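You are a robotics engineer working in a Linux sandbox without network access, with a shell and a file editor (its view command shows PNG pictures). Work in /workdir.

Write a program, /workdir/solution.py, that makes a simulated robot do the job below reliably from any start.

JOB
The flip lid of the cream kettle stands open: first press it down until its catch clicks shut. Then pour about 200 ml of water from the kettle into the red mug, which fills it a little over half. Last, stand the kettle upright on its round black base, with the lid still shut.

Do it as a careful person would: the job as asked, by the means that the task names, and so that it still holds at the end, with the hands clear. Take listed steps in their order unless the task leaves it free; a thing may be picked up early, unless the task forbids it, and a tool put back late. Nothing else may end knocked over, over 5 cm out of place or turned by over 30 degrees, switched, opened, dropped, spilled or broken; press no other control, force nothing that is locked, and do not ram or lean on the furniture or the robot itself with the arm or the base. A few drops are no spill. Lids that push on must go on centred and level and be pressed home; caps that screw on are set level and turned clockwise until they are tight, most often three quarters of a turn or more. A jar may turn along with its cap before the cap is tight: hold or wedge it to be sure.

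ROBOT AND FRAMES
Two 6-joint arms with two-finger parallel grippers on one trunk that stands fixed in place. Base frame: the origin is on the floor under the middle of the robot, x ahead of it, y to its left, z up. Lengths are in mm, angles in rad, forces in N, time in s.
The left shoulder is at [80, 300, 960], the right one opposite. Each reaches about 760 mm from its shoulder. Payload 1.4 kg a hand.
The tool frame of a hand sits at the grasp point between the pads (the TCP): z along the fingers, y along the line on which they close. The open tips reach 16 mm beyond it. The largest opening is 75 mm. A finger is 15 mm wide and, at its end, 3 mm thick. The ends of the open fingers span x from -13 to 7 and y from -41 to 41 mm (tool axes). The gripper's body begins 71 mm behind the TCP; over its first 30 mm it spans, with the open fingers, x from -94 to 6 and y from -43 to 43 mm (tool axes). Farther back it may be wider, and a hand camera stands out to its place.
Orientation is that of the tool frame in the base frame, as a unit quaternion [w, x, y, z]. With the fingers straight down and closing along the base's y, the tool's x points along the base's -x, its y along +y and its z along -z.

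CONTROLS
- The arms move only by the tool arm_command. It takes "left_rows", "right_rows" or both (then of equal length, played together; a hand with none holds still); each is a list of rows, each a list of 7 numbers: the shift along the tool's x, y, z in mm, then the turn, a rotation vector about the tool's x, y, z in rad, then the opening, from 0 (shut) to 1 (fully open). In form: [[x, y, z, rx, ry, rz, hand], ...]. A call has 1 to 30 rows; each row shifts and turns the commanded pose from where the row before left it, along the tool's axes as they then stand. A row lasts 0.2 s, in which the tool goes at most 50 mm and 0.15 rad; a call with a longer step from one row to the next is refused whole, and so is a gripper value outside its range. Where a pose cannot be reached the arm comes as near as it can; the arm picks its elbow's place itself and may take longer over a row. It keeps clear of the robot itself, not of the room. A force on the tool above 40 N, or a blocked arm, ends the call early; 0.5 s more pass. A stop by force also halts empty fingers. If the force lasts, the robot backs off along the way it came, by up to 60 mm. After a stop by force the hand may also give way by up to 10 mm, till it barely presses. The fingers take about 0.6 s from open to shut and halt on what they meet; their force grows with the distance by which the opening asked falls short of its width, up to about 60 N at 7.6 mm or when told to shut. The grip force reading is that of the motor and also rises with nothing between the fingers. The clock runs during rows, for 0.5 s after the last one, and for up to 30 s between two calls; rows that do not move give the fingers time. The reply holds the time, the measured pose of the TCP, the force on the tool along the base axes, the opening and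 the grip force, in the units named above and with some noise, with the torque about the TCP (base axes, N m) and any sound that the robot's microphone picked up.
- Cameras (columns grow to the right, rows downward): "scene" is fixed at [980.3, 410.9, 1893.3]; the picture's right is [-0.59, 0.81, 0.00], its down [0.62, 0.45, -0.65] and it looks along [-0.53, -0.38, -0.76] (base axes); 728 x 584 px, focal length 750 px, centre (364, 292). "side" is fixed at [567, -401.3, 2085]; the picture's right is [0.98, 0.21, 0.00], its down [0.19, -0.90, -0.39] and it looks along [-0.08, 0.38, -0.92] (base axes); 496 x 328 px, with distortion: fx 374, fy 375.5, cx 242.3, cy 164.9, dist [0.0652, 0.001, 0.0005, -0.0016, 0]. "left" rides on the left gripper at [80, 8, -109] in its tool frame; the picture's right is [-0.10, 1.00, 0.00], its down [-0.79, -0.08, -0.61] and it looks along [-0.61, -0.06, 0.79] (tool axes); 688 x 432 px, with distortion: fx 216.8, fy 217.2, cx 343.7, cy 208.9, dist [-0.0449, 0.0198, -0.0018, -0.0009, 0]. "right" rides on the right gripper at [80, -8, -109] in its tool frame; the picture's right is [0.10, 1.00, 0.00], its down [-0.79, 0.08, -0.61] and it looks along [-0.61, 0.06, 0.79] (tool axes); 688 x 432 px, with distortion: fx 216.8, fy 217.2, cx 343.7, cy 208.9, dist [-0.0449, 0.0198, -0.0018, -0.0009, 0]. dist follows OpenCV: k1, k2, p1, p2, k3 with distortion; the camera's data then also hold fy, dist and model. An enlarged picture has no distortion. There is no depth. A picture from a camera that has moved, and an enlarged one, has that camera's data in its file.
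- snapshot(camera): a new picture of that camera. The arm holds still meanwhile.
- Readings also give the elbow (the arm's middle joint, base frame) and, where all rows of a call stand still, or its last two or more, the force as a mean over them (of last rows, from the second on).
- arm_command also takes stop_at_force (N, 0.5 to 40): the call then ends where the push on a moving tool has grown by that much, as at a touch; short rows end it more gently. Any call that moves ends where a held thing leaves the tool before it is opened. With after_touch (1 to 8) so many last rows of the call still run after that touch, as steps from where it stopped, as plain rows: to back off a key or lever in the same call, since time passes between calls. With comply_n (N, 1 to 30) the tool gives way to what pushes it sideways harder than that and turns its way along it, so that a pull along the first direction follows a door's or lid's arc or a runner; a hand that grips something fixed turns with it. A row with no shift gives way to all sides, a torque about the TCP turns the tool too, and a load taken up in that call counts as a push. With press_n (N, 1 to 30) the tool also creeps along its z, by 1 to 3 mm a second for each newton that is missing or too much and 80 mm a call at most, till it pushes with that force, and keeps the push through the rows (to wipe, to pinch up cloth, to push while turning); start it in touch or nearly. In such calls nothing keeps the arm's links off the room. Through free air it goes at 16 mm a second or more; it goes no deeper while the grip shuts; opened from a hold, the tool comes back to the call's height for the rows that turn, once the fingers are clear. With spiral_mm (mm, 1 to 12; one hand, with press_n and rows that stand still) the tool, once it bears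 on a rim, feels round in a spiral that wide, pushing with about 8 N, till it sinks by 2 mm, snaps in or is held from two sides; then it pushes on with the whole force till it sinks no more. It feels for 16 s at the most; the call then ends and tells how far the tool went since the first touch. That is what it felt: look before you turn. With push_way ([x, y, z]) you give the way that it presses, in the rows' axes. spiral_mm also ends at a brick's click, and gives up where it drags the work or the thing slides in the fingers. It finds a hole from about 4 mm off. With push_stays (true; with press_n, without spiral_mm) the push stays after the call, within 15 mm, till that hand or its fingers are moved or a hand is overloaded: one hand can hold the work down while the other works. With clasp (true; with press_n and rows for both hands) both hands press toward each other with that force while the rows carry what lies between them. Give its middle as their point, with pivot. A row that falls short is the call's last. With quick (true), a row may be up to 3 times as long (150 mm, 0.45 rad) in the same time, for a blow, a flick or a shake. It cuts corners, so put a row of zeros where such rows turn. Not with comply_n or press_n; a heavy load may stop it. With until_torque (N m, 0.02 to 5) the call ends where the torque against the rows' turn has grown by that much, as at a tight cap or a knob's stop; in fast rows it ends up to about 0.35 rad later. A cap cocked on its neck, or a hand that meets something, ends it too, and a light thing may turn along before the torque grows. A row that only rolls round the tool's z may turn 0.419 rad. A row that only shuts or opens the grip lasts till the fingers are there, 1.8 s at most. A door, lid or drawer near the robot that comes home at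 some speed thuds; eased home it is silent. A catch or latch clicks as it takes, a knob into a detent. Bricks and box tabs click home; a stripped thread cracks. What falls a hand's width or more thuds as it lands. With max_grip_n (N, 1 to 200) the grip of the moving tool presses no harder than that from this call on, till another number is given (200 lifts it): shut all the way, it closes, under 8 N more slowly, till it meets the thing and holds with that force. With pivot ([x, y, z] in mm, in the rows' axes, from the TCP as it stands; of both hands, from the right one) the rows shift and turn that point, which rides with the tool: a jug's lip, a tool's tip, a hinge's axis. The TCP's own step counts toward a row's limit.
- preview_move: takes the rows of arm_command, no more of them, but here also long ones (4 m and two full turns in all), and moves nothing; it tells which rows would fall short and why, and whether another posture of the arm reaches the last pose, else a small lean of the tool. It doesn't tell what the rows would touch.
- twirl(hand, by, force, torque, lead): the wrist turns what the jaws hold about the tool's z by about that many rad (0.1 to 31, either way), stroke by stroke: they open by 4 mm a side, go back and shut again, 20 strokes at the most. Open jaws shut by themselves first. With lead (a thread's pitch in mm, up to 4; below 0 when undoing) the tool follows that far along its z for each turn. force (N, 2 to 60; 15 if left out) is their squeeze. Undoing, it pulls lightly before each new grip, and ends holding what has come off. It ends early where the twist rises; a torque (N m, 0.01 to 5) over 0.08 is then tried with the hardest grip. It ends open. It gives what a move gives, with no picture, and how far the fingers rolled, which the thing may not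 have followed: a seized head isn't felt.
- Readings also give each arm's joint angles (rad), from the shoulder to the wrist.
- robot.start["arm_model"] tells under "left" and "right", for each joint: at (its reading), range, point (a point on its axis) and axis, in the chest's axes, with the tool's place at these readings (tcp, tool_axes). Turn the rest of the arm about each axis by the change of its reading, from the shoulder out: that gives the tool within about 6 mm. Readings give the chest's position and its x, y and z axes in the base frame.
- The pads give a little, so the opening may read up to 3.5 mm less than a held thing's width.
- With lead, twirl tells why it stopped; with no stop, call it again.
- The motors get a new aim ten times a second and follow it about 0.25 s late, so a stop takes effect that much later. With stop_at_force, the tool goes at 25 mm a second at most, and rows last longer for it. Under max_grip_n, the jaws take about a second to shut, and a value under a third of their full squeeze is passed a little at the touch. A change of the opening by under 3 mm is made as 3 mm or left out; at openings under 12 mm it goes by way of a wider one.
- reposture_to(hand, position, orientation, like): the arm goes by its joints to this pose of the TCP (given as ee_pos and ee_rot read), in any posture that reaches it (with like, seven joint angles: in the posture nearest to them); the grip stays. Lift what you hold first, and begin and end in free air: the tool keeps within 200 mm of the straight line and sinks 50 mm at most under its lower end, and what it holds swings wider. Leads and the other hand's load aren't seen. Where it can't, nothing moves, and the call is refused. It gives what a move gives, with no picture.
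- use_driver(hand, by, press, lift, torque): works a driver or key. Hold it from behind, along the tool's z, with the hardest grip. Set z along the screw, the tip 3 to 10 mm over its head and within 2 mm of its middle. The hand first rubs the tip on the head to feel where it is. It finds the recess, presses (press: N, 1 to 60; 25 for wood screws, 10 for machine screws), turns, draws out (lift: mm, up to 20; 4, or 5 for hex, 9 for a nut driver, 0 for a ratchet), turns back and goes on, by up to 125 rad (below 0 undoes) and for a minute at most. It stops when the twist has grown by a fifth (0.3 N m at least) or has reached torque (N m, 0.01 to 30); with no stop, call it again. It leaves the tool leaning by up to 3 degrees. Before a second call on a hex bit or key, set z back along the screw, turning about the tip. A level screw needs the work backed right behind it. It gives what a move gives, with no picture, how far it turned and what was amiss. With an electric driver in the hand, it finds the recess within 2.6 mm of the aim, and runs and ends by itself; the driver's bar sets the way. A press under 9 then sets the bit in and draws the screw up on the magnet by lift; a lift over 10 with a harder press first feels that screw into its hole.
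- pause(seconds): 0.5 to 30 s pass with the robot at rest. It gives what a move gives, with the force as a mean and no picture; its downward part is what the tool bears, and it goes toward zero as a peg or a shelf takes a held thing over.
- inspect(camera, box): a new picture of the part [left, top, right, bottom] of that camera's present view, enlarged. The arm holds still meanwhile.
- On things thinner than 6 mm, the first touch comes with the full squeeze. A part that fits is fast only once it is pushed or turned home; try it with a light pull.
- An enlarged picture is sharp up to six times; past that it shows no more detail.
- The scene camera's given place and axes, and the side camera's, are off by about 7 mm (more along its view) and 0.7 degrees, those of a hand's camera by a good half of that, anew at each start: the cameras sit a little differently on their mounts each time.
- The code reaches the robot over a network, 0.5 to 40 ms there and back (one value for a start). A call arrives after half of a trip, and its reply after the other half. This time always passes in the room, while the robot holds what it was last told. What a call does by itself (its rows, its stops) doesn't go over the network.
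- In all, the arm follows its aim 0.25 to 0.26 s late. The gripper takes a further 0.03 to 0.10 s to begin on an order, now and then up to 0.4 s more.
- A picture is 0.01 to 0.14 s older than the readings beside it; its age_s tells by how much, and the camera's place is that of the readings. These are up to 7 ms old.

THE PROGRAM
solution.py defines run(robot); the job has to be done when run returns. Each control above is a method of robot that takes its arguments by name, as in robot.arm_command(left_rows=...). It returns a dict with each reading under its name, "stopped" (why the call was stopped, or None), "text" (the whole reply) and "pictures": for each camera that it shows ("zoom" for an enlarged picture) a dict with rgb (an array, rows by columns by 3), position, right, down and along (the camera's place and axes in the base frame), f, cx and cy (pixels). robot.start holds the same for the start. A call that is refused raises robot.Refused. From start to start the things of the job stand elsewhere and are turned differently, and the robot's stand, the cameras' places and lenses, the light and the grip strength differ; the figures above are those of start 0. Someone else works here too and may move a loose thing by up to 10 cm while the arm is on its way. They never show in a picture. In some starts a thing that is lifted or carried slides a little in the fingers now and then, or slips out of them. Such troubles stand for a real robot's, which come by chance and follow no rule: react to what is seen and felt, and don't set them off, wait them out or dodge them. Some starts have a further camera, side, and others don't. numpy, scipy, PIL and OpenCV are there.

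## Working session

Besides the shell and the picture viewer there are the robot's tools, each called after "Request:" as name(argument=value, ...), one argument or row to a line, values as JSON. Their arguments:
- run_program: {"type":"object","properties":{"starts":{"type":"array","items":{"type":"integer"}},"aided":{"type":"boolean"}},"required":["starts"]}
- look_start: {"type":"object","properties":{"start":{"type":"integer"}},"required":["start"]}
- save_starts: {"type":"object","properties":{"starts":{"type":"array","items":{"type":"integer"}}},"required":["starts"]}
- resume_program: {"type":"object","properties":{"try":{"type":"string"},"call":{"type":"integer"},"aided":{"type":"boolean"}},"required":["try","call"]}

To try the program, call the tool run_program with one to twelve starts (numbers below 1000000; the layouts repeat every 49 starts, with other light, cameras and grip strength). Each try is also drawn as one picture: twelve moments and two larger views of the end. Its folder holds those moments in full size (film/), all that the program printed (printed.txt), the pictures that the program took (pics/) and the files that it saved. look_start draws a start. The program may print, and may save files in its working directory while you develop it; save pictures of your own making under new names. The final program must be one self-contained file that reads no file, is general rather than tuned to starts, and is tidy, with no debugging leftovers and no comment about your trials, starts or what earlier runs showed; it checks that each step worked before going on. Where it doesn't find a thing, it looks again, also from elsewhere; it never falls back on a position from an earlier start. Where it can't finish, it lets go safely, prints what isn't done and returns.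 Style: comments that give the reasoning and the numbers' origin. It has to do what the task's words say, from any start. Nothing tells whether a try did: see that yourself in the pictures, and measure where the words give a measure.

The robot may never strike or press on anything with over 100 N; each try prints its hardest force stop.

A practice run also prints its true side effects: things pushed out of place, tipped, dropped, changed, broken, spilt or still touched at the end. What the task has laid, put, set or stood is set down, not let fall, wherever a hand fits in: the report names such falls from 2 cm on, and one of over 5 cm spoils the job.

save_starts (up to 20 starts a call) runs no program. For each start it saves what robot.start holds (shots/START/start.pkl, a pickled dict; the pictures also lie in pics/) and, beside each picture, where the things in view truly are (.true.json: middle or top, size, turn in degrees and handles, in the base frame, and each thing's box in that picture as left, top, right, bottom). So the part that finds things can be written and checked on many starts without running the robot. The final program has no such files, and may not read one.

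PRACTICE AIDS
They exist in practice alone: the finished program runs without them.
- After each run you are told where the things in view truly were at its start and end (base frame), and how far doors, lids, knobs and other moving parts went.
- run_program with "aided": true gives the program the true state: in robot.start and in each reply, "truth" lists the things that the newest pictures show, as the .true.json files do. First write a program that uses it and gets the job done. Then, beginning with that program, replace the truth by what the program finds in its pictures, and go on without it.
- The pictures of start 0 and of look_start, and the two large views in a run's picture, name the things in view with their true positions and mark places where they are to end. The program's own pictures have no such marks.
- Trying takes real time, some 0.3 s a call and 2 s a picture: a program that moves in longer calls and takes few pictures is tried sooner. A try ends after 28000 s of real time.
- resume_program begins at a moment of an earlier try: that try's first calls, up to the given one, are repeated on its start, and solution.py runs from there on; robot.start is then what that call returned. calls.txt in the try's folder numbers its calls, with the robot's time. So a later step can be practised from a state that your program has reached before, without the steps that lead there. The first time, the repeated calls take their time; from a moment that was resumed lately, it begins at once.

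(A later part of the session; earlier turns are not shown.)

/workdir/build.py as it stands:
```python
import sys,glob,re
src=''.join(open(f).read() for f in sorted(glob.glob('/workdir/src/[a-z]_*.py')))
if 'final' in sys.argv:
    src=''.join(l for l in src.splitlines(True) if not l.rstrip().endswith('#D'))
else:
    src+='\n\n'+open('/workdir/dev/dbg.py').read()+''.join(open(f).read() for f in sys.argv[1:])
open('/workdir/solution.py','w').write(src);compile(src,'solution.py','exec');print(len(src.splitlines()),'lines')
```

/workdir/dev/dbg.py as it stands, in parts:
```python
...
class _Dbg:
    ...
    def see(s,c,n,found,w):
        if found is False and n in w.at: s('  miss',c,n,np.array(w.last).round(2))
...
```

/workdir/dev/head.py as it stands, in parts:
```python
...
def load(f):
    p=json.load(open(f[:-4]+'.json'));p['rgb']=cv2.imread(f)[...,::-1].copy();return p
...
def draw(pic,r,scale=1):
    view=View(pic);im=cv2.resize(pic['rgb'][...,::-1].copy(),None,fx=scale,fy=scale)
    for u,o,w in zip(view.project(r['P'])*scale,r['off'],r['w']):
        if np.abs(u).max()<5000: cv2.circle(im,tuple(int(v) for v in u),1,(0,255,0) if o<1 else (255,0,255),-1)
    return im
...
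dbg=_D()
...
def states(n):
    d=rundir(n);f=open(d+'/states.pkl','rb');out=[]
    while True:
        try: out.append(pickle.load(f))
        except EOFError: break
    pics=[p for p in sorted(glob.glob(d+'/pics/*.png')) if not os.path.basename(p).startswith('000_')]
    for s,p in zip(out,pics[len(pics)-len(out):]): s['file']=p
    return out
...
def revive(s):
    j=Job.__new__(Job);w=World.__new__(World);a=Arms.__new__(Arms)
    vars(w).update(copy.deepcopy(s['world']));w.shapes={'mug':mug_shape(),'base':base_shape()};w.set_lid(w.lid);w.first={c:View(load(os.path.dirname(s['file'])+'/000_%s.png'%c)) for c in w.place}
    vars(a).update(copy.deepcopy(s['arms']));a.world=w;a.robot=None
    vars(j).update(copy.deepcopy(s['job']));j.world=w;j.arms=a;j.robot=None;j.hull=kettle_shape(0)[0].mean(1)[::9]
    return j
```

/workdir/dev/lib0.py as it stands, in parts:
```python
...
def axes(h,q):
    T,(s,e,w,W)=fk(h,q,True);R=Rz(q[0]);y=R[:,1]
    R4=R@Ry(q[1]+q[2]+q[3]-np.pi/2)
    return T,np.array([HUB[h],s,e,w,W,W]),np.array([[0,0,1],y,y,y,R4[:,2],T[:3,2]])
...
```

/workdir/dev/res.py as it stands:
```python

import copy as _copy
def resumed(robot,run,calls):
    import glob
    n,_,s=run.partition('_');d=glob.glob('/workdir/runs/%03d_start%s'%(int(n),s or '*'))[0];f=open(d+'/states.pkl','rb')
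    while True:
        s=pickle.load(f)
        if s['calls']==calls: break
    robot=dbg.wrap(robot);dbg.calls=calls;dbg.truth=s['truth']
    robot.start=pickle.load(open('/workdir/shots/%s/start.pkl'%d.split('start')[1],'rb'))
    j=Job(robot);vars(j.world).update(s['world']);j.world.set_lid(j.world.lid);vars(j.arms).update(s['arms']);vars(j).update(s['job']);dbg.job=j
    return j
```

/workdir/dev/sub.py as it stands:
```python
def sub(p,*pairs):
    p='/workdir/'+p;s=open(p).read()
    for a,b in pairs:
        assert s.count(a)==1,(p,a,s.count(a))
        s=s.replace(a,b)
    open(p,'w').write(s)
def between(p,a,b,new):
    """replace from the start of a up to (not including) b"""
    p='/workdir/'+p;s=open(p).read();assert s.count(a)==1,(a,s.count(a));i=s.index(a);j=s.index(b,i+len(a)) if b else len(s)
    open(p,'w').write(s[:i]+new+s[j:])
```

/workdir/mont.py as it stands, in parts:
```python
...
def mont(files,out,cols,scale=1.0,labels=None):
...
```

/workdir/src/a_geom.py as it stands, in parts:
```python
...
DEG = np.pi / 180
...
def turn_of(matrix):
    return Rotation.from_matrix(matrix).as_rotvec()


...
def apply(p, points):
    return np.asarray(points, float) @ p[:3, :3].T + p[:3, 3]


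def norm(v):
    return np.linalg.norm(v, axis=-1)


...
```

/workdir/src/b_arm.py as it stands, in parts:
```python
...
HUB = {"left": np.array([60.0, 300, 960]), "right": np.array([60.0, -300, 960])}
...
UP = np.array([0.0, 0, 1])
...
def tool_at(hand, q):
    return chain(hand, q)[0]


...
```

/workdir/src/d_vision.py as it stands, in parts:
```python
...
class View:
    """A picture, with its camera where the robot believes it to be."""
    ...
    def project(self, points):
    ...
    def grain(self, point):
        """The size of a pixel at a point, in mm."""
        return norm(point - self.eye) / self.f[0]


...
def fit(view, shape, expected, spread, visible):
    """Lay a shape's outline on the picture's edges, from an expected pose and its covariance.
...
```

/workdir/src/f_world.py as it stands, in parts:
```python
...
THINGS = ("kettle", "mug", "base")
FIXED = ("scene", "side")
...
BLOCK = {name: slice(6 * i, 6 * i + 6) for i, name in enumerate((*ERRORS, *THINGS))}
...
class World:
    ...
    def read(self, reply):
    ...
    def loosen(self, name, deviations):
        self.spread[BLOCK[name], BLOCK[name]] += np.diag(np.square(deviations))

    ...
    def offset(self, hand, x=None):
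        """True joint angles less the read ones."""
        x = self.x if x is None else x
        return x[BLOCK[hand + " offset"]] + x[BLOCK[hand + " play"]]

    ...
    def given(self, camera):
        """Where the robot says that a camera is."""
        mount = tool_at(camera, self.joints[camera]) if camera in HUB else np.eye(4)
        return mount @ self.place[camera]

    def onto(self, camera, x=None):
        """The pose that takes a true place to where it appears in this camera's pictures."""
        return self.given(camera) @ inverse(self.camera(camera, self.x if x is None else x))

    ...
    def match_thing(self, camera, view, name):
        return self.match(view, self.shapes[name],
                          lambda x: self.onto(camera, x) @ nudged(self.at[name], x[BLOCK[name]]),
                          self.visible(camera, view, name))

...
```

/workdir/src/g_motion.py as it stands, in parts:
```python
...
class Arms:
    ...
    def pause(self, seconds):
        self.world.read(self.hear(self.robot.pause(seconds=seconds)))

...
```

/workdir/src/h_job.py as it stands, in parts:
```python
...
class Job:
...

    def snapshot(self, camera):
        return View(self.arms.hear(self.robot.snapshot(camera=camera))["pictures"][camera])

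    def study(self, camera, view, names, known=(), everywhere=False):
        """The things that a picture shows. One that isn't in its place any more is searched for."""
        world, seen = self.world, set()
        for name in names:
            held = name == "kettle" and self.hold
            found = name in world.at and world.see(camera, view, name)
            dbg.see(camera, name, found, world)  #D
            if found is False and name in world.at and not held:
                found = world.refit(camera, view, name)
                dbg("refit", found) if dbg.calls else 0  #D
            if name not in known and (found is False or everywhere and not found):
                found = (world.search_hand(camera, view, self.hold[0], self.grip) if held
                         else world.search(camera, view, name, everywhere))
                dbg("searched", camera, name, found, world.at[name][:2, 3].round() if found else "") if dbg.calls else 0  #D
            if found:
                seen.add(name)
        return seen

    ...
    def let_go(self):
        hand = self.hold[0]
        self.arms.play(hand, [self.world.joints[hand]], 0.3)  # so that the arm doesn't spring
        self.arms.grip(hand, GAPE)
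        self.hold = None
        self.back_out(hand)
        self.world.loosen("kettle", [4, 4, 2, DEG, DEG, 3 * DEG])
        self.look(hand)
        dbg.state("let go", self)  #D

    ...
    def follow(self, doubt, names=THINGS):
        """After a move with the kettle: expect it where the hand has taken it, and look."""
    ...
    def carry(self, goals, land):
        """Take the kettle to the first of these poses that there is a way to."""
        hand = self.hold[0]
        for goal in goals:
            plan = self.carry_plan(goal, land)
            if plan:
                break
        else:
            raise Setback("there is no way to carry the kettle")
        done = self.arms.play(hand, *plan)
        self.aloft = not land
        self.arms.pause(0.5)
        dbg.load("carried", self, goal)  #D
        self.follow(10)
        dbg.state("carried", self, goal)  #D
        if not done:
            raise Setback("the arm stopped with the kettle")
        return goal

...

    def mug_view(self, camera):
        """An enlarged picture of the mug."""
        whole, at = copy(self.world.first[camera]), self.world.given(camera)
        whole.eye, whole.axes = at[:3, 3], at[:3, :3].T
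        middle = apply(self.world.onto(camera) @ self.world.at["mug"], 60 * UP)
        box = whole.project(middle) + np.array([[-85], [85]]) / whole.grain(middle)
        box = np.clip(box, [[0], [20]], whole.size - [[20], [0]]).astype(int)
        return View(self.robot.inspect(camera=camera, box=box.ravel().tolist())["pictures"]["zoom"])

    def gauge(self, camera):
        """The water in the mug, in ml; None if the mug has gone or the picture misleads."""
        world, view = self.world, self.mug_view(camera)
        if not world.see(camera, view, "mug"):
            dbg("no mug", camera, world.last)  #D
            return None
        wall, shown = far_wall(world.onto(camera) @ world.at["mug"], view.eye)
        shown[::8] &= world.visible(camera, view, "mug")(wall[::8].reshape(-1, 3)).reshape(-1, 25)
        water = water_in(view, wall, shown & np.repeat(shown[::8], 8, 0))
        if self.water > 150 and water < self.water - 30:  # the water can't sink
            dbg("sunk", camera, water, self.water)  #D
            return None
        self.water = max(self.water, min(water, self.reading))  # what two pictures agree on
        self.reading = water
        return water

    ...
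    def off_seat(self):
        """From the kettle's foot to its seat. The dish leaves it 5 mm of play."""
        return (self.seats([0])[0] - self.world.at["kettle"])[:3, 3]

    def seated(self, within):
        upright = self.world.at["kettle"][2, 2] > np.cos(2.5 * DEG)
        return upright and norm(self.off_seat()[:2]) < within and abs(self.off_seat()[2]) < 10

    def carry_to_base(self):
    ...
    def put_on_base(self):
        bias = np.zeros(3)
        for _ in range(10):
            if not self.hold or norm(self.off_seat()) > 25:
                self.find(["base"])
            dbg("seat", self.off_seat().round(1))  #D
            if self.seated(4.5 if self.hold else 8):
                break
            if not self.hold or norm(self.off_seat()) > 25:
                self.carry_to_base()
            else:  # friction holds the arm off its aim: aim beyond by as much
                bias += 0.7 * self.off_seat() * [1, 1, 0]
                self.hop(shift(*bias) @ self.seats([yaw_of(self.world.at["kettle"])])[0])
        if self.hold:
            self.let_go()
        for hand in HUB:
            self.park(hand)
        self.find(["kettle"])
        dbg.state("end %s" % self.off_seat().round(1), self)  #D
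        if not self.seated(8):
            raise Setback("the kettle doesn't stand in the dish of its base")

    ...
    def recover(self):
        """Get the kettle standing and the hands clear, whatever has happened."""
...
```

```bash
cd /workdir && cat > t.py <<'EOF'
exec(open('dev/sub.py').read())
between('src/h_job.py','    def mug_view(self, camera):','    def gauge(self, camera):','')
sub('src/h_job.py',
('''    def study(self, camera, view, names,''','''    def enlarged(self, camera, name, height, half):
        """An enlarged picture of all within half (mm) of the point at a height over a thing."""
        whole, at = copy(self.world.first[camera]), self.world.given(camera)
        whole.eye, whole.axes = at[:3, 3], at[:3, :3].T
        middle = apply(self.world.onto(camera) @ self.world.at[name], height * UP)
        box = whole.project(middle) + np.array([[-half], [half]]) / whole.grain(middle)
        box = np.clip(box, [[0], [20]], whole.size - [[20], [0]]).astype(int)
        return View(self.robot.inspect(camera=camera, box=box.ravel().tolist())["pictures"]["zoom"])

    def study(self, camera, view, names,'''),
('world, view = self.world, self.mug_view(camera)','world, view = self.world, self.enlarged(camera, "mug", 60, 85)'),
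('''    def seated(self, within):
        upright = self.world.at["kettle"][2, 2] > np.cos(2.5 * DEG)
        return upright and norm(self.off_seat()[:2]) < within and abs(self.off_seat()[2]) < 10
''','''    def seated(self):
        """Whether the kettle is down in the dish. On the rim it would stand only 6 mm higher and
        lean by 3 degrees, and it may have pushed the base: that takes enlarged pictures."""
        world = self.world
        if norm(self.off_seat()) > 25:
            return False
        world.loosen("base", [4, 4, 0, 0, 0, 0])
        for camera in FIXED:
            if camera in world.place:
                view = self.enlarged(camera, "base", 105, 165)
                self.study(camera, view, ["kettle", "base"], THINGS)
        off, lean = self.off_seat(), np.arccos(world.at["kettle"][2, 2].clip(max=1))
        dbg("seated?", off.round(1), "lean %.1f" % (lean / DEG), bool(self.hold))  #D
        within, upright = (4.5, 2.5 * DEG) if self.hold else (8, 1.7 * DEG)
        return norm(off[:2]) < within and -4.5 < off[2] < 10 and lean < upright
'''),
('''            dbg("seat", self.off_seat().round(1))  #D
            if self.seated(4.5 if self.hold else 8):
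''','''            dbg("seat", self.off_seat().round(1))  #D
            if self.seated():
'''),
('if not self.seated(8):','if not self.seated():'),
('self.world.loosen("kettle", [4, 4, 2, DEG, DEG, 3 * DEG])','self.world.loosen("kettle", [4, 4, 2, 2 * DEG, 2 * DEG, 3 * DEG])'),
)
EOF
python t.py && grep -n "" runs/032_start8/calls.txt | sed -n 228,246p | cut -c1-150
cat > dev/x.py <<'EOF'
def finish_from(j, steps):
    for _ in range(8):
        try:
            while steps:
                steps[0]()
                steps.pop(0)
            return print("Done")
        except (Setback, j.robot.Refused) as reason:
            print("Trouble", reason); dbg("SETBACK", reason)
        try:
            j.recover()
        except (Setback, j.robot.Refused) as reason:
            print("Trouble clear", reason); dbg("SETBACK clear", reason)
def run(robot):
    j=resumed(robot,'32_8',242)
    j.world.read(robot.pause(seconds=0.5))
    j.follow(5)
    finish_from(j,[j.put_on_base,j.finish])
EOF
python build.py dev/res.py dev/x.py; python - <<'EOF'
exec(open('/workdir/dev/head.py').read())
print([(s['calls'],s['camera']) for s in states('32_8')][-25:])
EOF
```

```text
228:228 208.6 s arm_command
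229:229 208.6 s snapshot
230:230 208.8 s snapshot
231:231 208.9 s snapshot
232:232 216.1 s arm_command
233:233 217.2 s pause
234:234 217.2 s snapshot
235:235 218.9 s snapshot
236:236 225.4 s arm_command
237:237 225.5 s snapshot
238:238 225.6 s snapshot
239:239 231.0 s arm_command
240:240 231.1 s snapshot
241:241 231.2 s snapshot
242:242 236.6 s arm_command
243:243 236.7 s snapshot
244:244 236.8 s snapshot
245:245 238.2 s arm_command
246:246 239.2 s arm_command
1758 lines
[(211, 'scene'), (212, 'left'), (213, 'scene'), (215, 'scene'), (216, 'side'), (217, 'left'), (220, 'scene'), (221, 'left'), (224, 'scene'), (225, 'left'), (228, 'scene'), (229, 'left'), (230, 'scene'), (233, 'left'), (234, 'scene'), (236, 'left'), (237, 'scene'), (239, 'left'), (240, 'scene'), (242, 'left'), (243, 'scene'), (247, 'scene'), (248, 'left'), (251, 'scene'), (252, 'scene')]
```

Request:
resume_program(
  try="032_start8",
  call=242,
)

```text
start 8: the program ran to its end; ended at 269 s after 31 calls; force stops 0; side effects: none; picture: runs/034_start8/film.png
truly, at the start (base frame, mm): kettle lid middle [523.0, -109.0, 1186.0], turned to 81.8 degrees (shut 0.0, open 82.0); kettle middle [501.0, -109.0, 1028.0], turned -1.0 degrees; mug middle [403.0, -272.0, 977.0], turned 87.0 degrees; kettle base middle [693.0, 108.0, 942.0], turned -151.0 degrees; battery pack middle [542.0, 544.0, 966.0], turned 138.0 degrees; cordless drill pack right latch middle [575.0, 521.0, 1000.0], turned to -0.0 degrees (shut 0.0, open 8.0); kettle switch middle [524.0, -206.0, 952.0], turned to 0.0 degrees (shut 0.0, open 14.0); assembly bench third drawer middle [556.0, 150.0, 762.0], slid to 0.0 (shut 0.0, open 379.0); assembly bench fourth drawer middle [556.0, -450.0, 762.0],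 slid to 0.0 (shut 0.0, open 379.0); bench sponge middle [650.0, -500.0, 945.0]
truly, at the end (base frame, mm): kettle lid middle [697.0, 111.0, 1146.0], turned to -0.0 degrees (shut 0.0, open 82.0); kettle middle [699.0, 140.0, 1045.0], turned 88.0 degrees; mug middle [403.0, -272.0, 977.0], turned 87.0 degrees; kettle base middle [700.0, 108.0, 942.0], turned -150.0 degrees
truly, parts that move: kettle lid turns from 0 (shut) to 82 (open) degrees: 81.8 at the start, -0 to 81.8 on the way, -0 at the end; cordless drill pack right latch turns from 0 (shut) to 8 (open) degrees: -0 at the start, -0 to -0 on the way, -0 at the end; kettle switch turns from 0 (shut) to 14 (open) degrees: 0 at the start, 0 to 0 on the way, 0 at the end; assembly bench third drawer slides from 0 (shut) to 379 (open) mm: 0 at the start, 0 to 0 on the way, 0 at the end; assembly bench fourth drawer slides from 0 (shut) to 379 (open) mm: 0 at the start, 0 to 0 on the way, 0 at the end; drilling jig clamp turns from 0 (shut) to 90 (open) degrees: -0 at the start, -0 to -0 on the way, -0 at the end; fuse tester test button slides from 0 (shut) to 5 (open) mm: -0 at the start, -0 to -0 on the way, -0 at the end; drilling jig wing screw turns from 0 (shut) to 1440 (open) degrees: 0 at the start, 0 to 0 on the way, 0 at the end
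Done
```

```bash
cd /workdir && cat runs/034_start8/dbg.txt | cut -c1-200
```

```text
244 237s seat [-2.1 -1.8 -9.9]
246 237s seated? [-12.1  -8.7  -3.1] lean 1.7 True
249 244s hop [706. 100. 945.] yaw 86.5 tilt -0.3 side -0.2 off [ 3.3 -0.4 -0.6 -0.3 -0.2 -0.2] grip [-3.9 18.3 34.2 -4.2 -0.2  7.6]
249 244s seat [5.2 6.6 0.6]
251 244s seated? [ 3.2  5.1 -0.5] lean 0.7 True
254 251s hop [705. 100. 945.] yaw 86.5 tilt -0.2 side 0.1 off [ 0.9 -2.8 -1.2 -0.2  0.1 -0.5] grip [-3.5 18.3 34.5 -4.4 -0.3  7.5]
254 251s seat [5.5 5.4 1.2]
256 251s seated? [ 4.1  4.4 -0.3] lean 0.5 True
259 257s hop [705. 105. 945.] yaw 86.6 tilt -0.2 side 0.5 off [-1.6 -1.3 -1.1 -0.2  0.5 -0.4] grip [-3.7 18.5 34.3 -4.5 -0.2  7.4]
259 257s seat [5.1 0.9 1.1]
261 257s seated? [ 3.4 -0.6 -0.2] lean 0.3 True
266 261s let go [705. 104. 945.] yaw 86.5 tilt -0.2 side 0.6
269 268s end [5.4 1.7 0.6] [704. 104. 945.] yaw 86.4 tilt -0.3 side 0.6
271 268s seated? [ 3.5 -0.6  1. ] lean 0.3 False
272 268s lid edges 46 1
```

View /workdir/runs/034_start8/film.png

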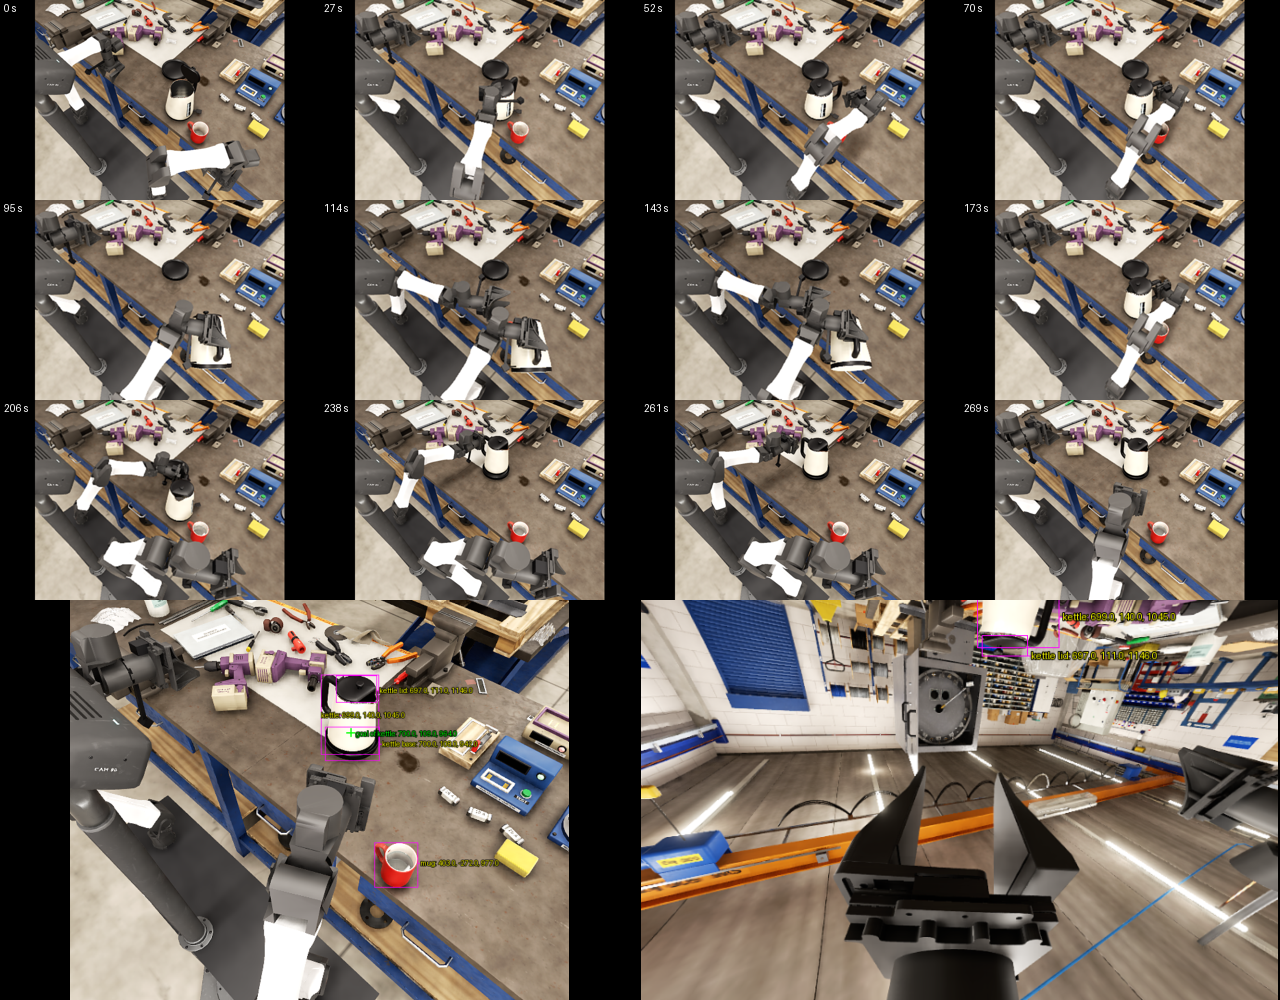

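```bash
cd /workdir && grep -n -E -B4 -A6 'no mug' runs/032_start23/dbg.txt | cut -c1-170 | head -50; python - <<'EOF'
exec(open('/workdir/dev/head.py').read())
S=states('32_23')
k=[i for i,s in enumerate(S) if s['kind']=='inspect'][0]
for s in S[k-3:k+5]:
    pic=load(s['file']);view=View(pic);cam=s['camera']
    j=revive(s);w=j.world
    print(s['calls'],s['clock'],s['kind'],cam,view.eye.round(1),view.axes[2].round(4),pic.get('age_s'),w.given(cam)[:3,3].round(1),w.given(cam)[:3,2].round(4))
EOF
grep -n "" runs/032_start23/calls.txt | sed -n 84,100p
```

```text
16-56 67s carried [ 386. -463. 1080.] yaw -149.2 tilt 65.3 side 0.0 off [ 4.4  1.9 -4.9 -0.2  0.3 -1.2] grip [-2.1  6.6  3.9  1.  -1.2  1.2]
17-56 67s vantage 68 18
18-58 72s   miss scene base [53.    0.49  0.08]
19-58 72s refit True
20:61 72s no mug left (np.int64(126), np.float64(0.1746031746031746), np.float64(2.038569916106547))
21:64 75s no mug left (np.int64(127), np.float64(0.1889763779527559), np.float64(1.032734085311347))
22:66 76s no mug left (np.int64(127), np.float64(0.2047244094488189), np.float64(0.8300802611509955))
23:68 77s no mug left (np.int64(127), np.float64(0.18110236220472442), np.float64(2.535985030619939))
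24-71 77s poured left 0 0 [ 384. -464. 1059.] yaw -148.5 tilt 65.5 side 0.1 grip [-1.9  7.3  4.4  1.2 -1.4  1.5]
25-74 82s pour 0.157 210.0
26-76 85s    dq [-0.2  3.3  2.5  7.8  2.8  1.4] model [0.  3.2 3.1 7.3 2.6 1.2] q [  1.   2.  87.  18. -69. -56.]
27-79 85s carried [ 376. -460. 1086.] yaw -150.2 tilt 64.9 side -0.1 off [-0.8 -1.7  1.5  0.1 -0.  -0.2] grip [-2.   7.4  4.8  1.3 -1.6  1.6]
28-79 85s vantage 59 18
29-91 95s pour 68.0 [0 0] [ 378. -459. 1069.] yaw -150.0 tilt 67.0 side 0.3 grip [-2.3  7.6  4.8  1.3 -1.7  1.7]
57 72.5 snapshot scene [ -31.2 -612.1 2248.8] [ 0.35  0.37 -0.86] 0.083 [ -31.2 -612.1 2248.8] [ 0.35  0.37 -0.86]
58 72.5 snapshot side [ 278.4  -29.9 2109.9] [ 0.27 -0.01 -0.96] 0.108 [ 278.4  -29.9 2109.9] [ 0.27 -0.01 -0.96]
59 72.5 snapshot left [ 532.2  -43.6 1329. ] [-0.13 -0.98 -0.16] 0.088 [ 530.   -42.5 1332.2] [-0.13 -0.98 -0.15]
60 72.5 inspect left [ 532.2  -43.6 1329. ] [-0.13 -0.98 -0.16] 0.081 [ 530.   -42.5 1332.2] [-0.13 -0.98 -0.15]
63 74.9 inspect left [ 533.1  -45.1 1328.2] [-0.13 -0.98 -0.16] 0.086 [ 532.1  -44.7 1329.1] [-0.13 -0.98 -0.16]
65 76.0 inspect left [ 533.1  -45.1 1328.3] [-0.13 -0.98 -0.16] 0.093 [ 532.1  -44.7 1329.1] [-0.13 -0.98 -0.16]
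67 77.2 inspect left [ 533.1  -45.1 1328.3] [-0.13 -0.98 -0.16] 0.1 [ 532.1  -44.7 1328.9] [-0.13 -0.98 -0.16]
68 77.2 snapshot right [ 318.1 -394.2 1201.5] [ 0.86 -0.51  0.05] 0.081 [ 318.2 -395.1 1201.6] [ 0.86 -0.51  0.05]
84:84 91.6 s inspect
85:85 93.0 s arm_command
86:86 94.1 s pause
87:87 94.1 s inspect
88:88 95.2 s pause
89:89 95.2 s inspect
90:90 95.3 s snapshot
91:91 95.5 s snapshot
92:92 96.7 s arm_command
93:93 97.7 s pause
94:94 97.7 s inspect
95:95 98.8 s pause
96:96 98.8 s inspect
97:97 98.9 s snapshot
98:98 99.1 s snapshot
99:99 100.3 s arm_command
100:100 101.3 s pause
```

```bash
cd /workdir && cat > t.py <<'EOF'
exec(open('dev/head.py').read())
S=states('32_23')
k=[i for i,s in enumerate(S) if s['kind']=='inspect'][0]
s=S[k-1];pic=load(s['file']);view=View(pic);j=revive(s);w=j.world
ims=[]
for n in THINGS:
    shown,q,sur,state=w.match_thing('left',view,n);print(n,shown.sum(),q,sur)
    if shown.sum()>20:
        im=draw(pic,fit.last,5);c=(view.project(fit.last['P']).mean(0)*5).astype(int);ims.append(im[max(c[1]-300,0):c[1]+300,max(c[0]-300,0):c[0]+300])
    r=w.see('left',view,n);print(r,(w.offset('left')/DEG).round(2),w.at['mug'][:3,3])
s=S[k];pic=load(s['file']);view=View(pic);j=revive(s);w=j.world
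shown,q,sur,state=w.match_thing('left',view,'mug');ims.append(draw(pic,fit.last))
print((w.offset('left')/DEG).round(2),np.sqrt(np.diag(w.spread))[BLOCK['mug']])
mont(ims,'v/a.png',2)
EOF
python t.py
```

```text
kettle 106 0.6698113207547169 14.827990336094473
True [ 1.98  3.52  1.56  1.72 -1.98 -2.03] [ 564.54 -350.41  931.01]
mug 134 0.7910447761194029 15.563767167535145
True [ 2.08  3.14  1.01  3.78 -1.25 -2.01] [ 564.46 -350.41  931.05]
base 0 0.0 0.0
None [ 2.08  3.14  1.01  3.78 -1.25 -2.01] [ 564.46 -350.41  931.05]
[ 2.08  3.14  1.01  3.78 -1.25 -2.01] [2.12 2.14 0.89 0.   0.   0.01]
```

View /workdir/v/a.png

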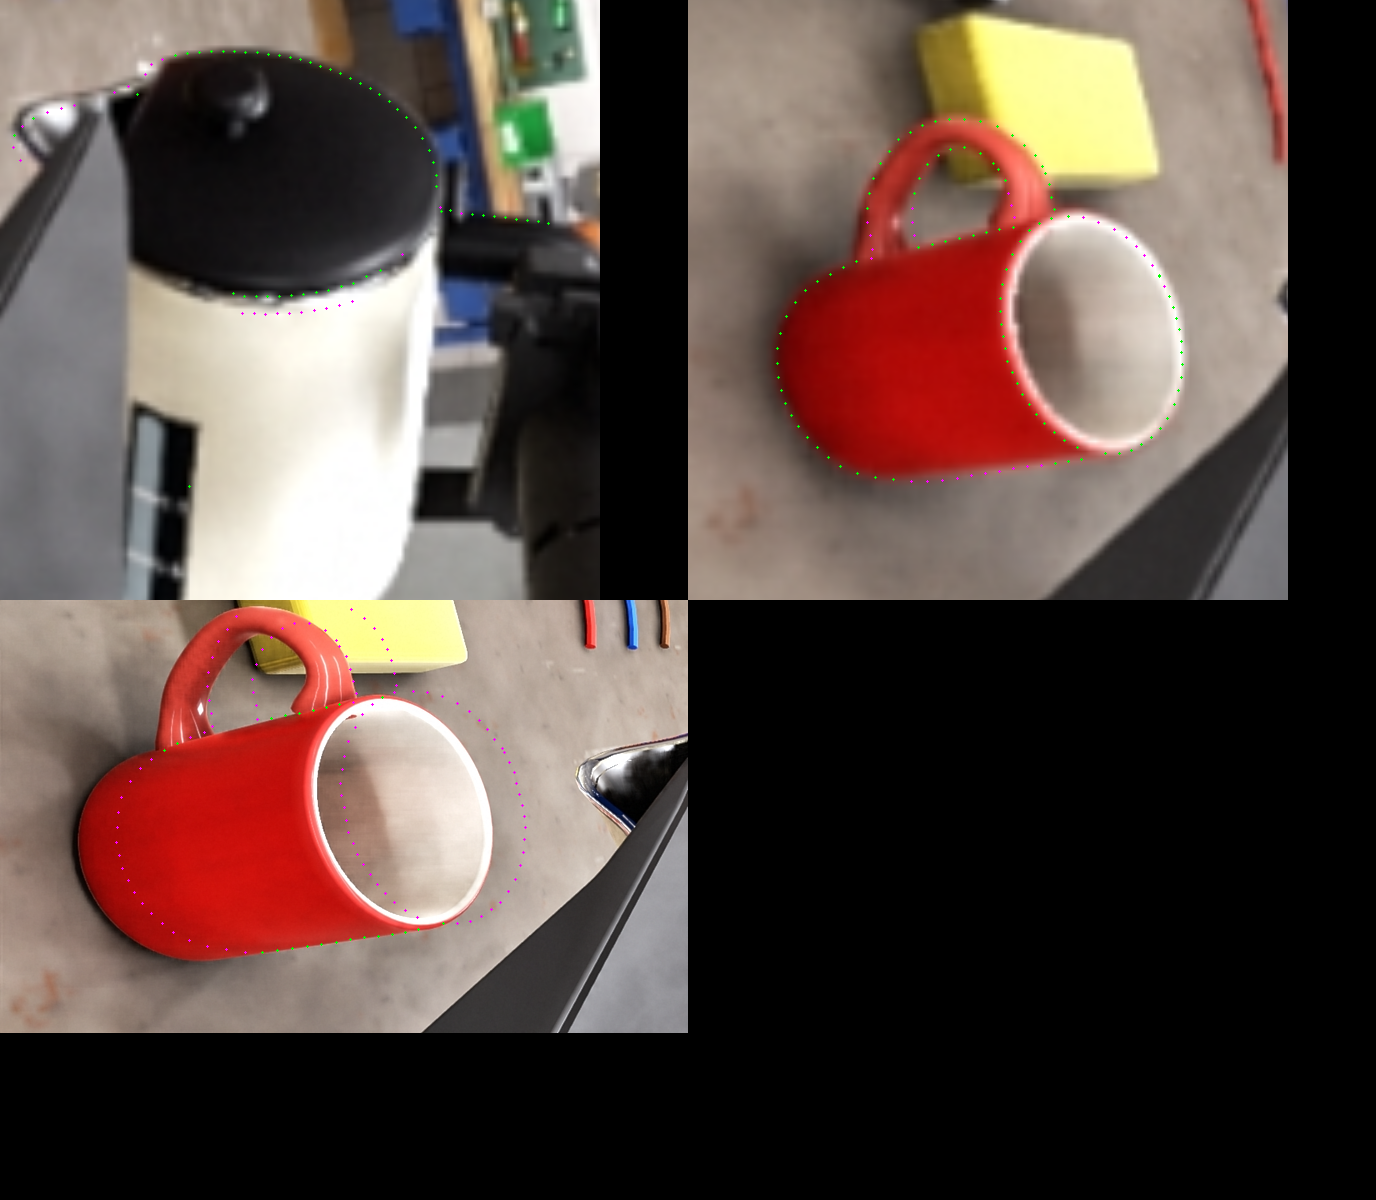

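```bash
cd /workdir && sed -n 54,66p runs/032_start23/calls.txt; cat > t.py <<'EOF'
exec(open('dev/head.py').read())
out=[]
for st in (23,24,25,26,27,28,29,30):
    S=states('32_%d'%st)
    for s in S:
        if s['camera'] in HUB and s['kind']=='snapshot':
            p=json.load(open(s['file'][:-4]+'.json'));h=s['camera']
            G=tool_at(h,s['world']['joints'][h])@s['world']['place'][h]
            A=np.array([p[k] for k in('right','down','along')]);u,_,v=np.linalg.svd(A);A=u@v
            out.append((st,s['calls'],norm(G[:3,3]-p['position']),norm(turn_of(A@G[:3,:3]))/DEG,p['age_s'],bool(s['job']['hold'])))
out=np.array(out);print(len(out),np.percentile(out[:,2],[50,75,90,95,100]),np.percentile(out[:,3],[50,75,90,95,100]))
print(out[out[:,2]>1.5])
EOF
python t.py
```

```text
54 67.2 s snapshot
55 67.3 s snapshot
56 67.5 s snapshot
57 72.5 s arm_command
58 72.5 s snapshot
59 72.7 s snapshot
60 72.9 s snapshot
61 73.1 s inspect
62 73.9 s arm_command
63 74.9 s pause
64 74.9 s inspect
65 76.0 s pause
66 76.0 s inspect
238 [1.19 1.43 1.77 2.05 4.04] [0.12 0.18 0.25 0.28 0.44]
[[ 23.    23.     2.08   0.11   0.09   0.  ]
 [ 23.    30.     2.12   0.41   0.11   0.  ]
 [ 23.    44.     1.56   0.13   0.1    0.  ]
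 [ 23.    59.     4.04   0.44   0.09   1.  ]
 [ 23.   194.     1.82   0.1    0.1    1.  ]
 [ 23.   200.     1.84   0.08   0.1    0.  ]
 [ 24.     5.     1.63   0.17   0.05   0.  ]
 [ 24.    22.     1.86   0.09   0.04   0.  ]
 [ 24.   174.     1.75   0.38   0.05   0.  ]
 [ 25.    74.     1.59   0.13   0.05   0.  ]
 [ 25.    97.     1.62   0.04   0.04   1.  ]
 [ 25.   108.     1.59   0.17   0.03   1.  ]
 [ 25.   115.     1.53   0.12   0.06   1.  ]
 [ 25.   133.     2.17   0.17   0.03   1.  ]
 [ 25.   148.     1.51   0.1    0.03   1.  ]
 [ 25.   186.     1.83   0.19   0.05   1.  ]
 [ 25.   201.     1.65   0.03   0.04   1.  ]
 [ 26.     5.     2.01   0.16   0.05   0.  ]
 [ 26.    31.     1.74   0.09   0.02   0.  ]
 [ 27.     5.     2.12   0.04   0.05   0.  ]
 [ 27.    17.     1.7    0.15   0.02   0.  ]
 [ 27.    22.     1.52   0.17   0.03   0.  ]
 [ 27.    57.     1.76   0.1    0.04   0.  ]
 [ 27.    61.     1.88   0.17   0.04   0.  ]
 [ 27.    69.     1.62   0.17   0.03   1.  ]
 [ 27.   107.     1.54   0.22   0.02   1.  ]
 [ 27.   150.     1.58   0.09   0.02   1.  ]
 [ 27.   180.     1.68   0.07   0.04   1.  ]
 [ 27.   200.     2.07   0.05   0.04   1.  ]
 [ 27.   206.     2.06   0.16   0.04   0.  ]
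 [ 28.    23.     1.86   0.28   0.04   0.  ]
 [ 28.    36.     2.27   0.25   0.05   0.  ]
 [ 28.    40.     2.13   0.18   0.04   0.  ]
 [ 28.    45.     1.77   0.13   0.04   0.  ]
 [ 28.    49.     2.04   0.17   0.05   1.  ]
 [ 28.   180.     1.76   0.11   0.03   1.  ]
 [ 28.   186.     2.07   0.19   0.04   0.  ]
 [ 29.     5.     1.76   0.15   0.1    0.  ]
 [ 29.    23.     2.18   0.19   0.09   0.  ]
 [ 29.    32.     1.87   0.12   0.12   0.  ]
 [ 29.    36.     1.61   0.08   0.09   0.  ]
 [ 29.    40.     2.05   0.22   0.11   0.  ]
 [ 29.    44.     1.81   0.06   0.09   0.  ]
 [ 29.   177.     1.78   0.1    0.09   1.  ]
 [ 29.   183.     1.51   0.11   0.09   0.  ]
 [ 30.     5.     2.99   0.24   0.04   0.  ]
 [ 30.    75.     1.55   0.27   0.04   1.  ]
 [ 30.   108.     1.5    0.28   0.05   1.  ]
 [ 30.   127.     1.71   0.12   0.03   1.  ]
 [ 30.   166.     1.67   0.23   0.04   1.  ]]
```

```bash
cd /workdir && cat > t.py <<'EOF'
exec(open('dev/sub.py').read())
sub('src/h_job.py',
('''    def snapshot(self, camera):
''','''    def snapshot(self, camera):
        if camera in HUB:  # a picture is older than its readings, so the arm has to be at rest
            self.arms.pause(0.5)
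'''),
('''        self.aloft = not land
        self.arms.pause(0.5)
''','''        self.aloft = not land
        self.arms.pause(0.5)
'''))
EOF
python t.py; python build.py
```

```text
1730 lines
```

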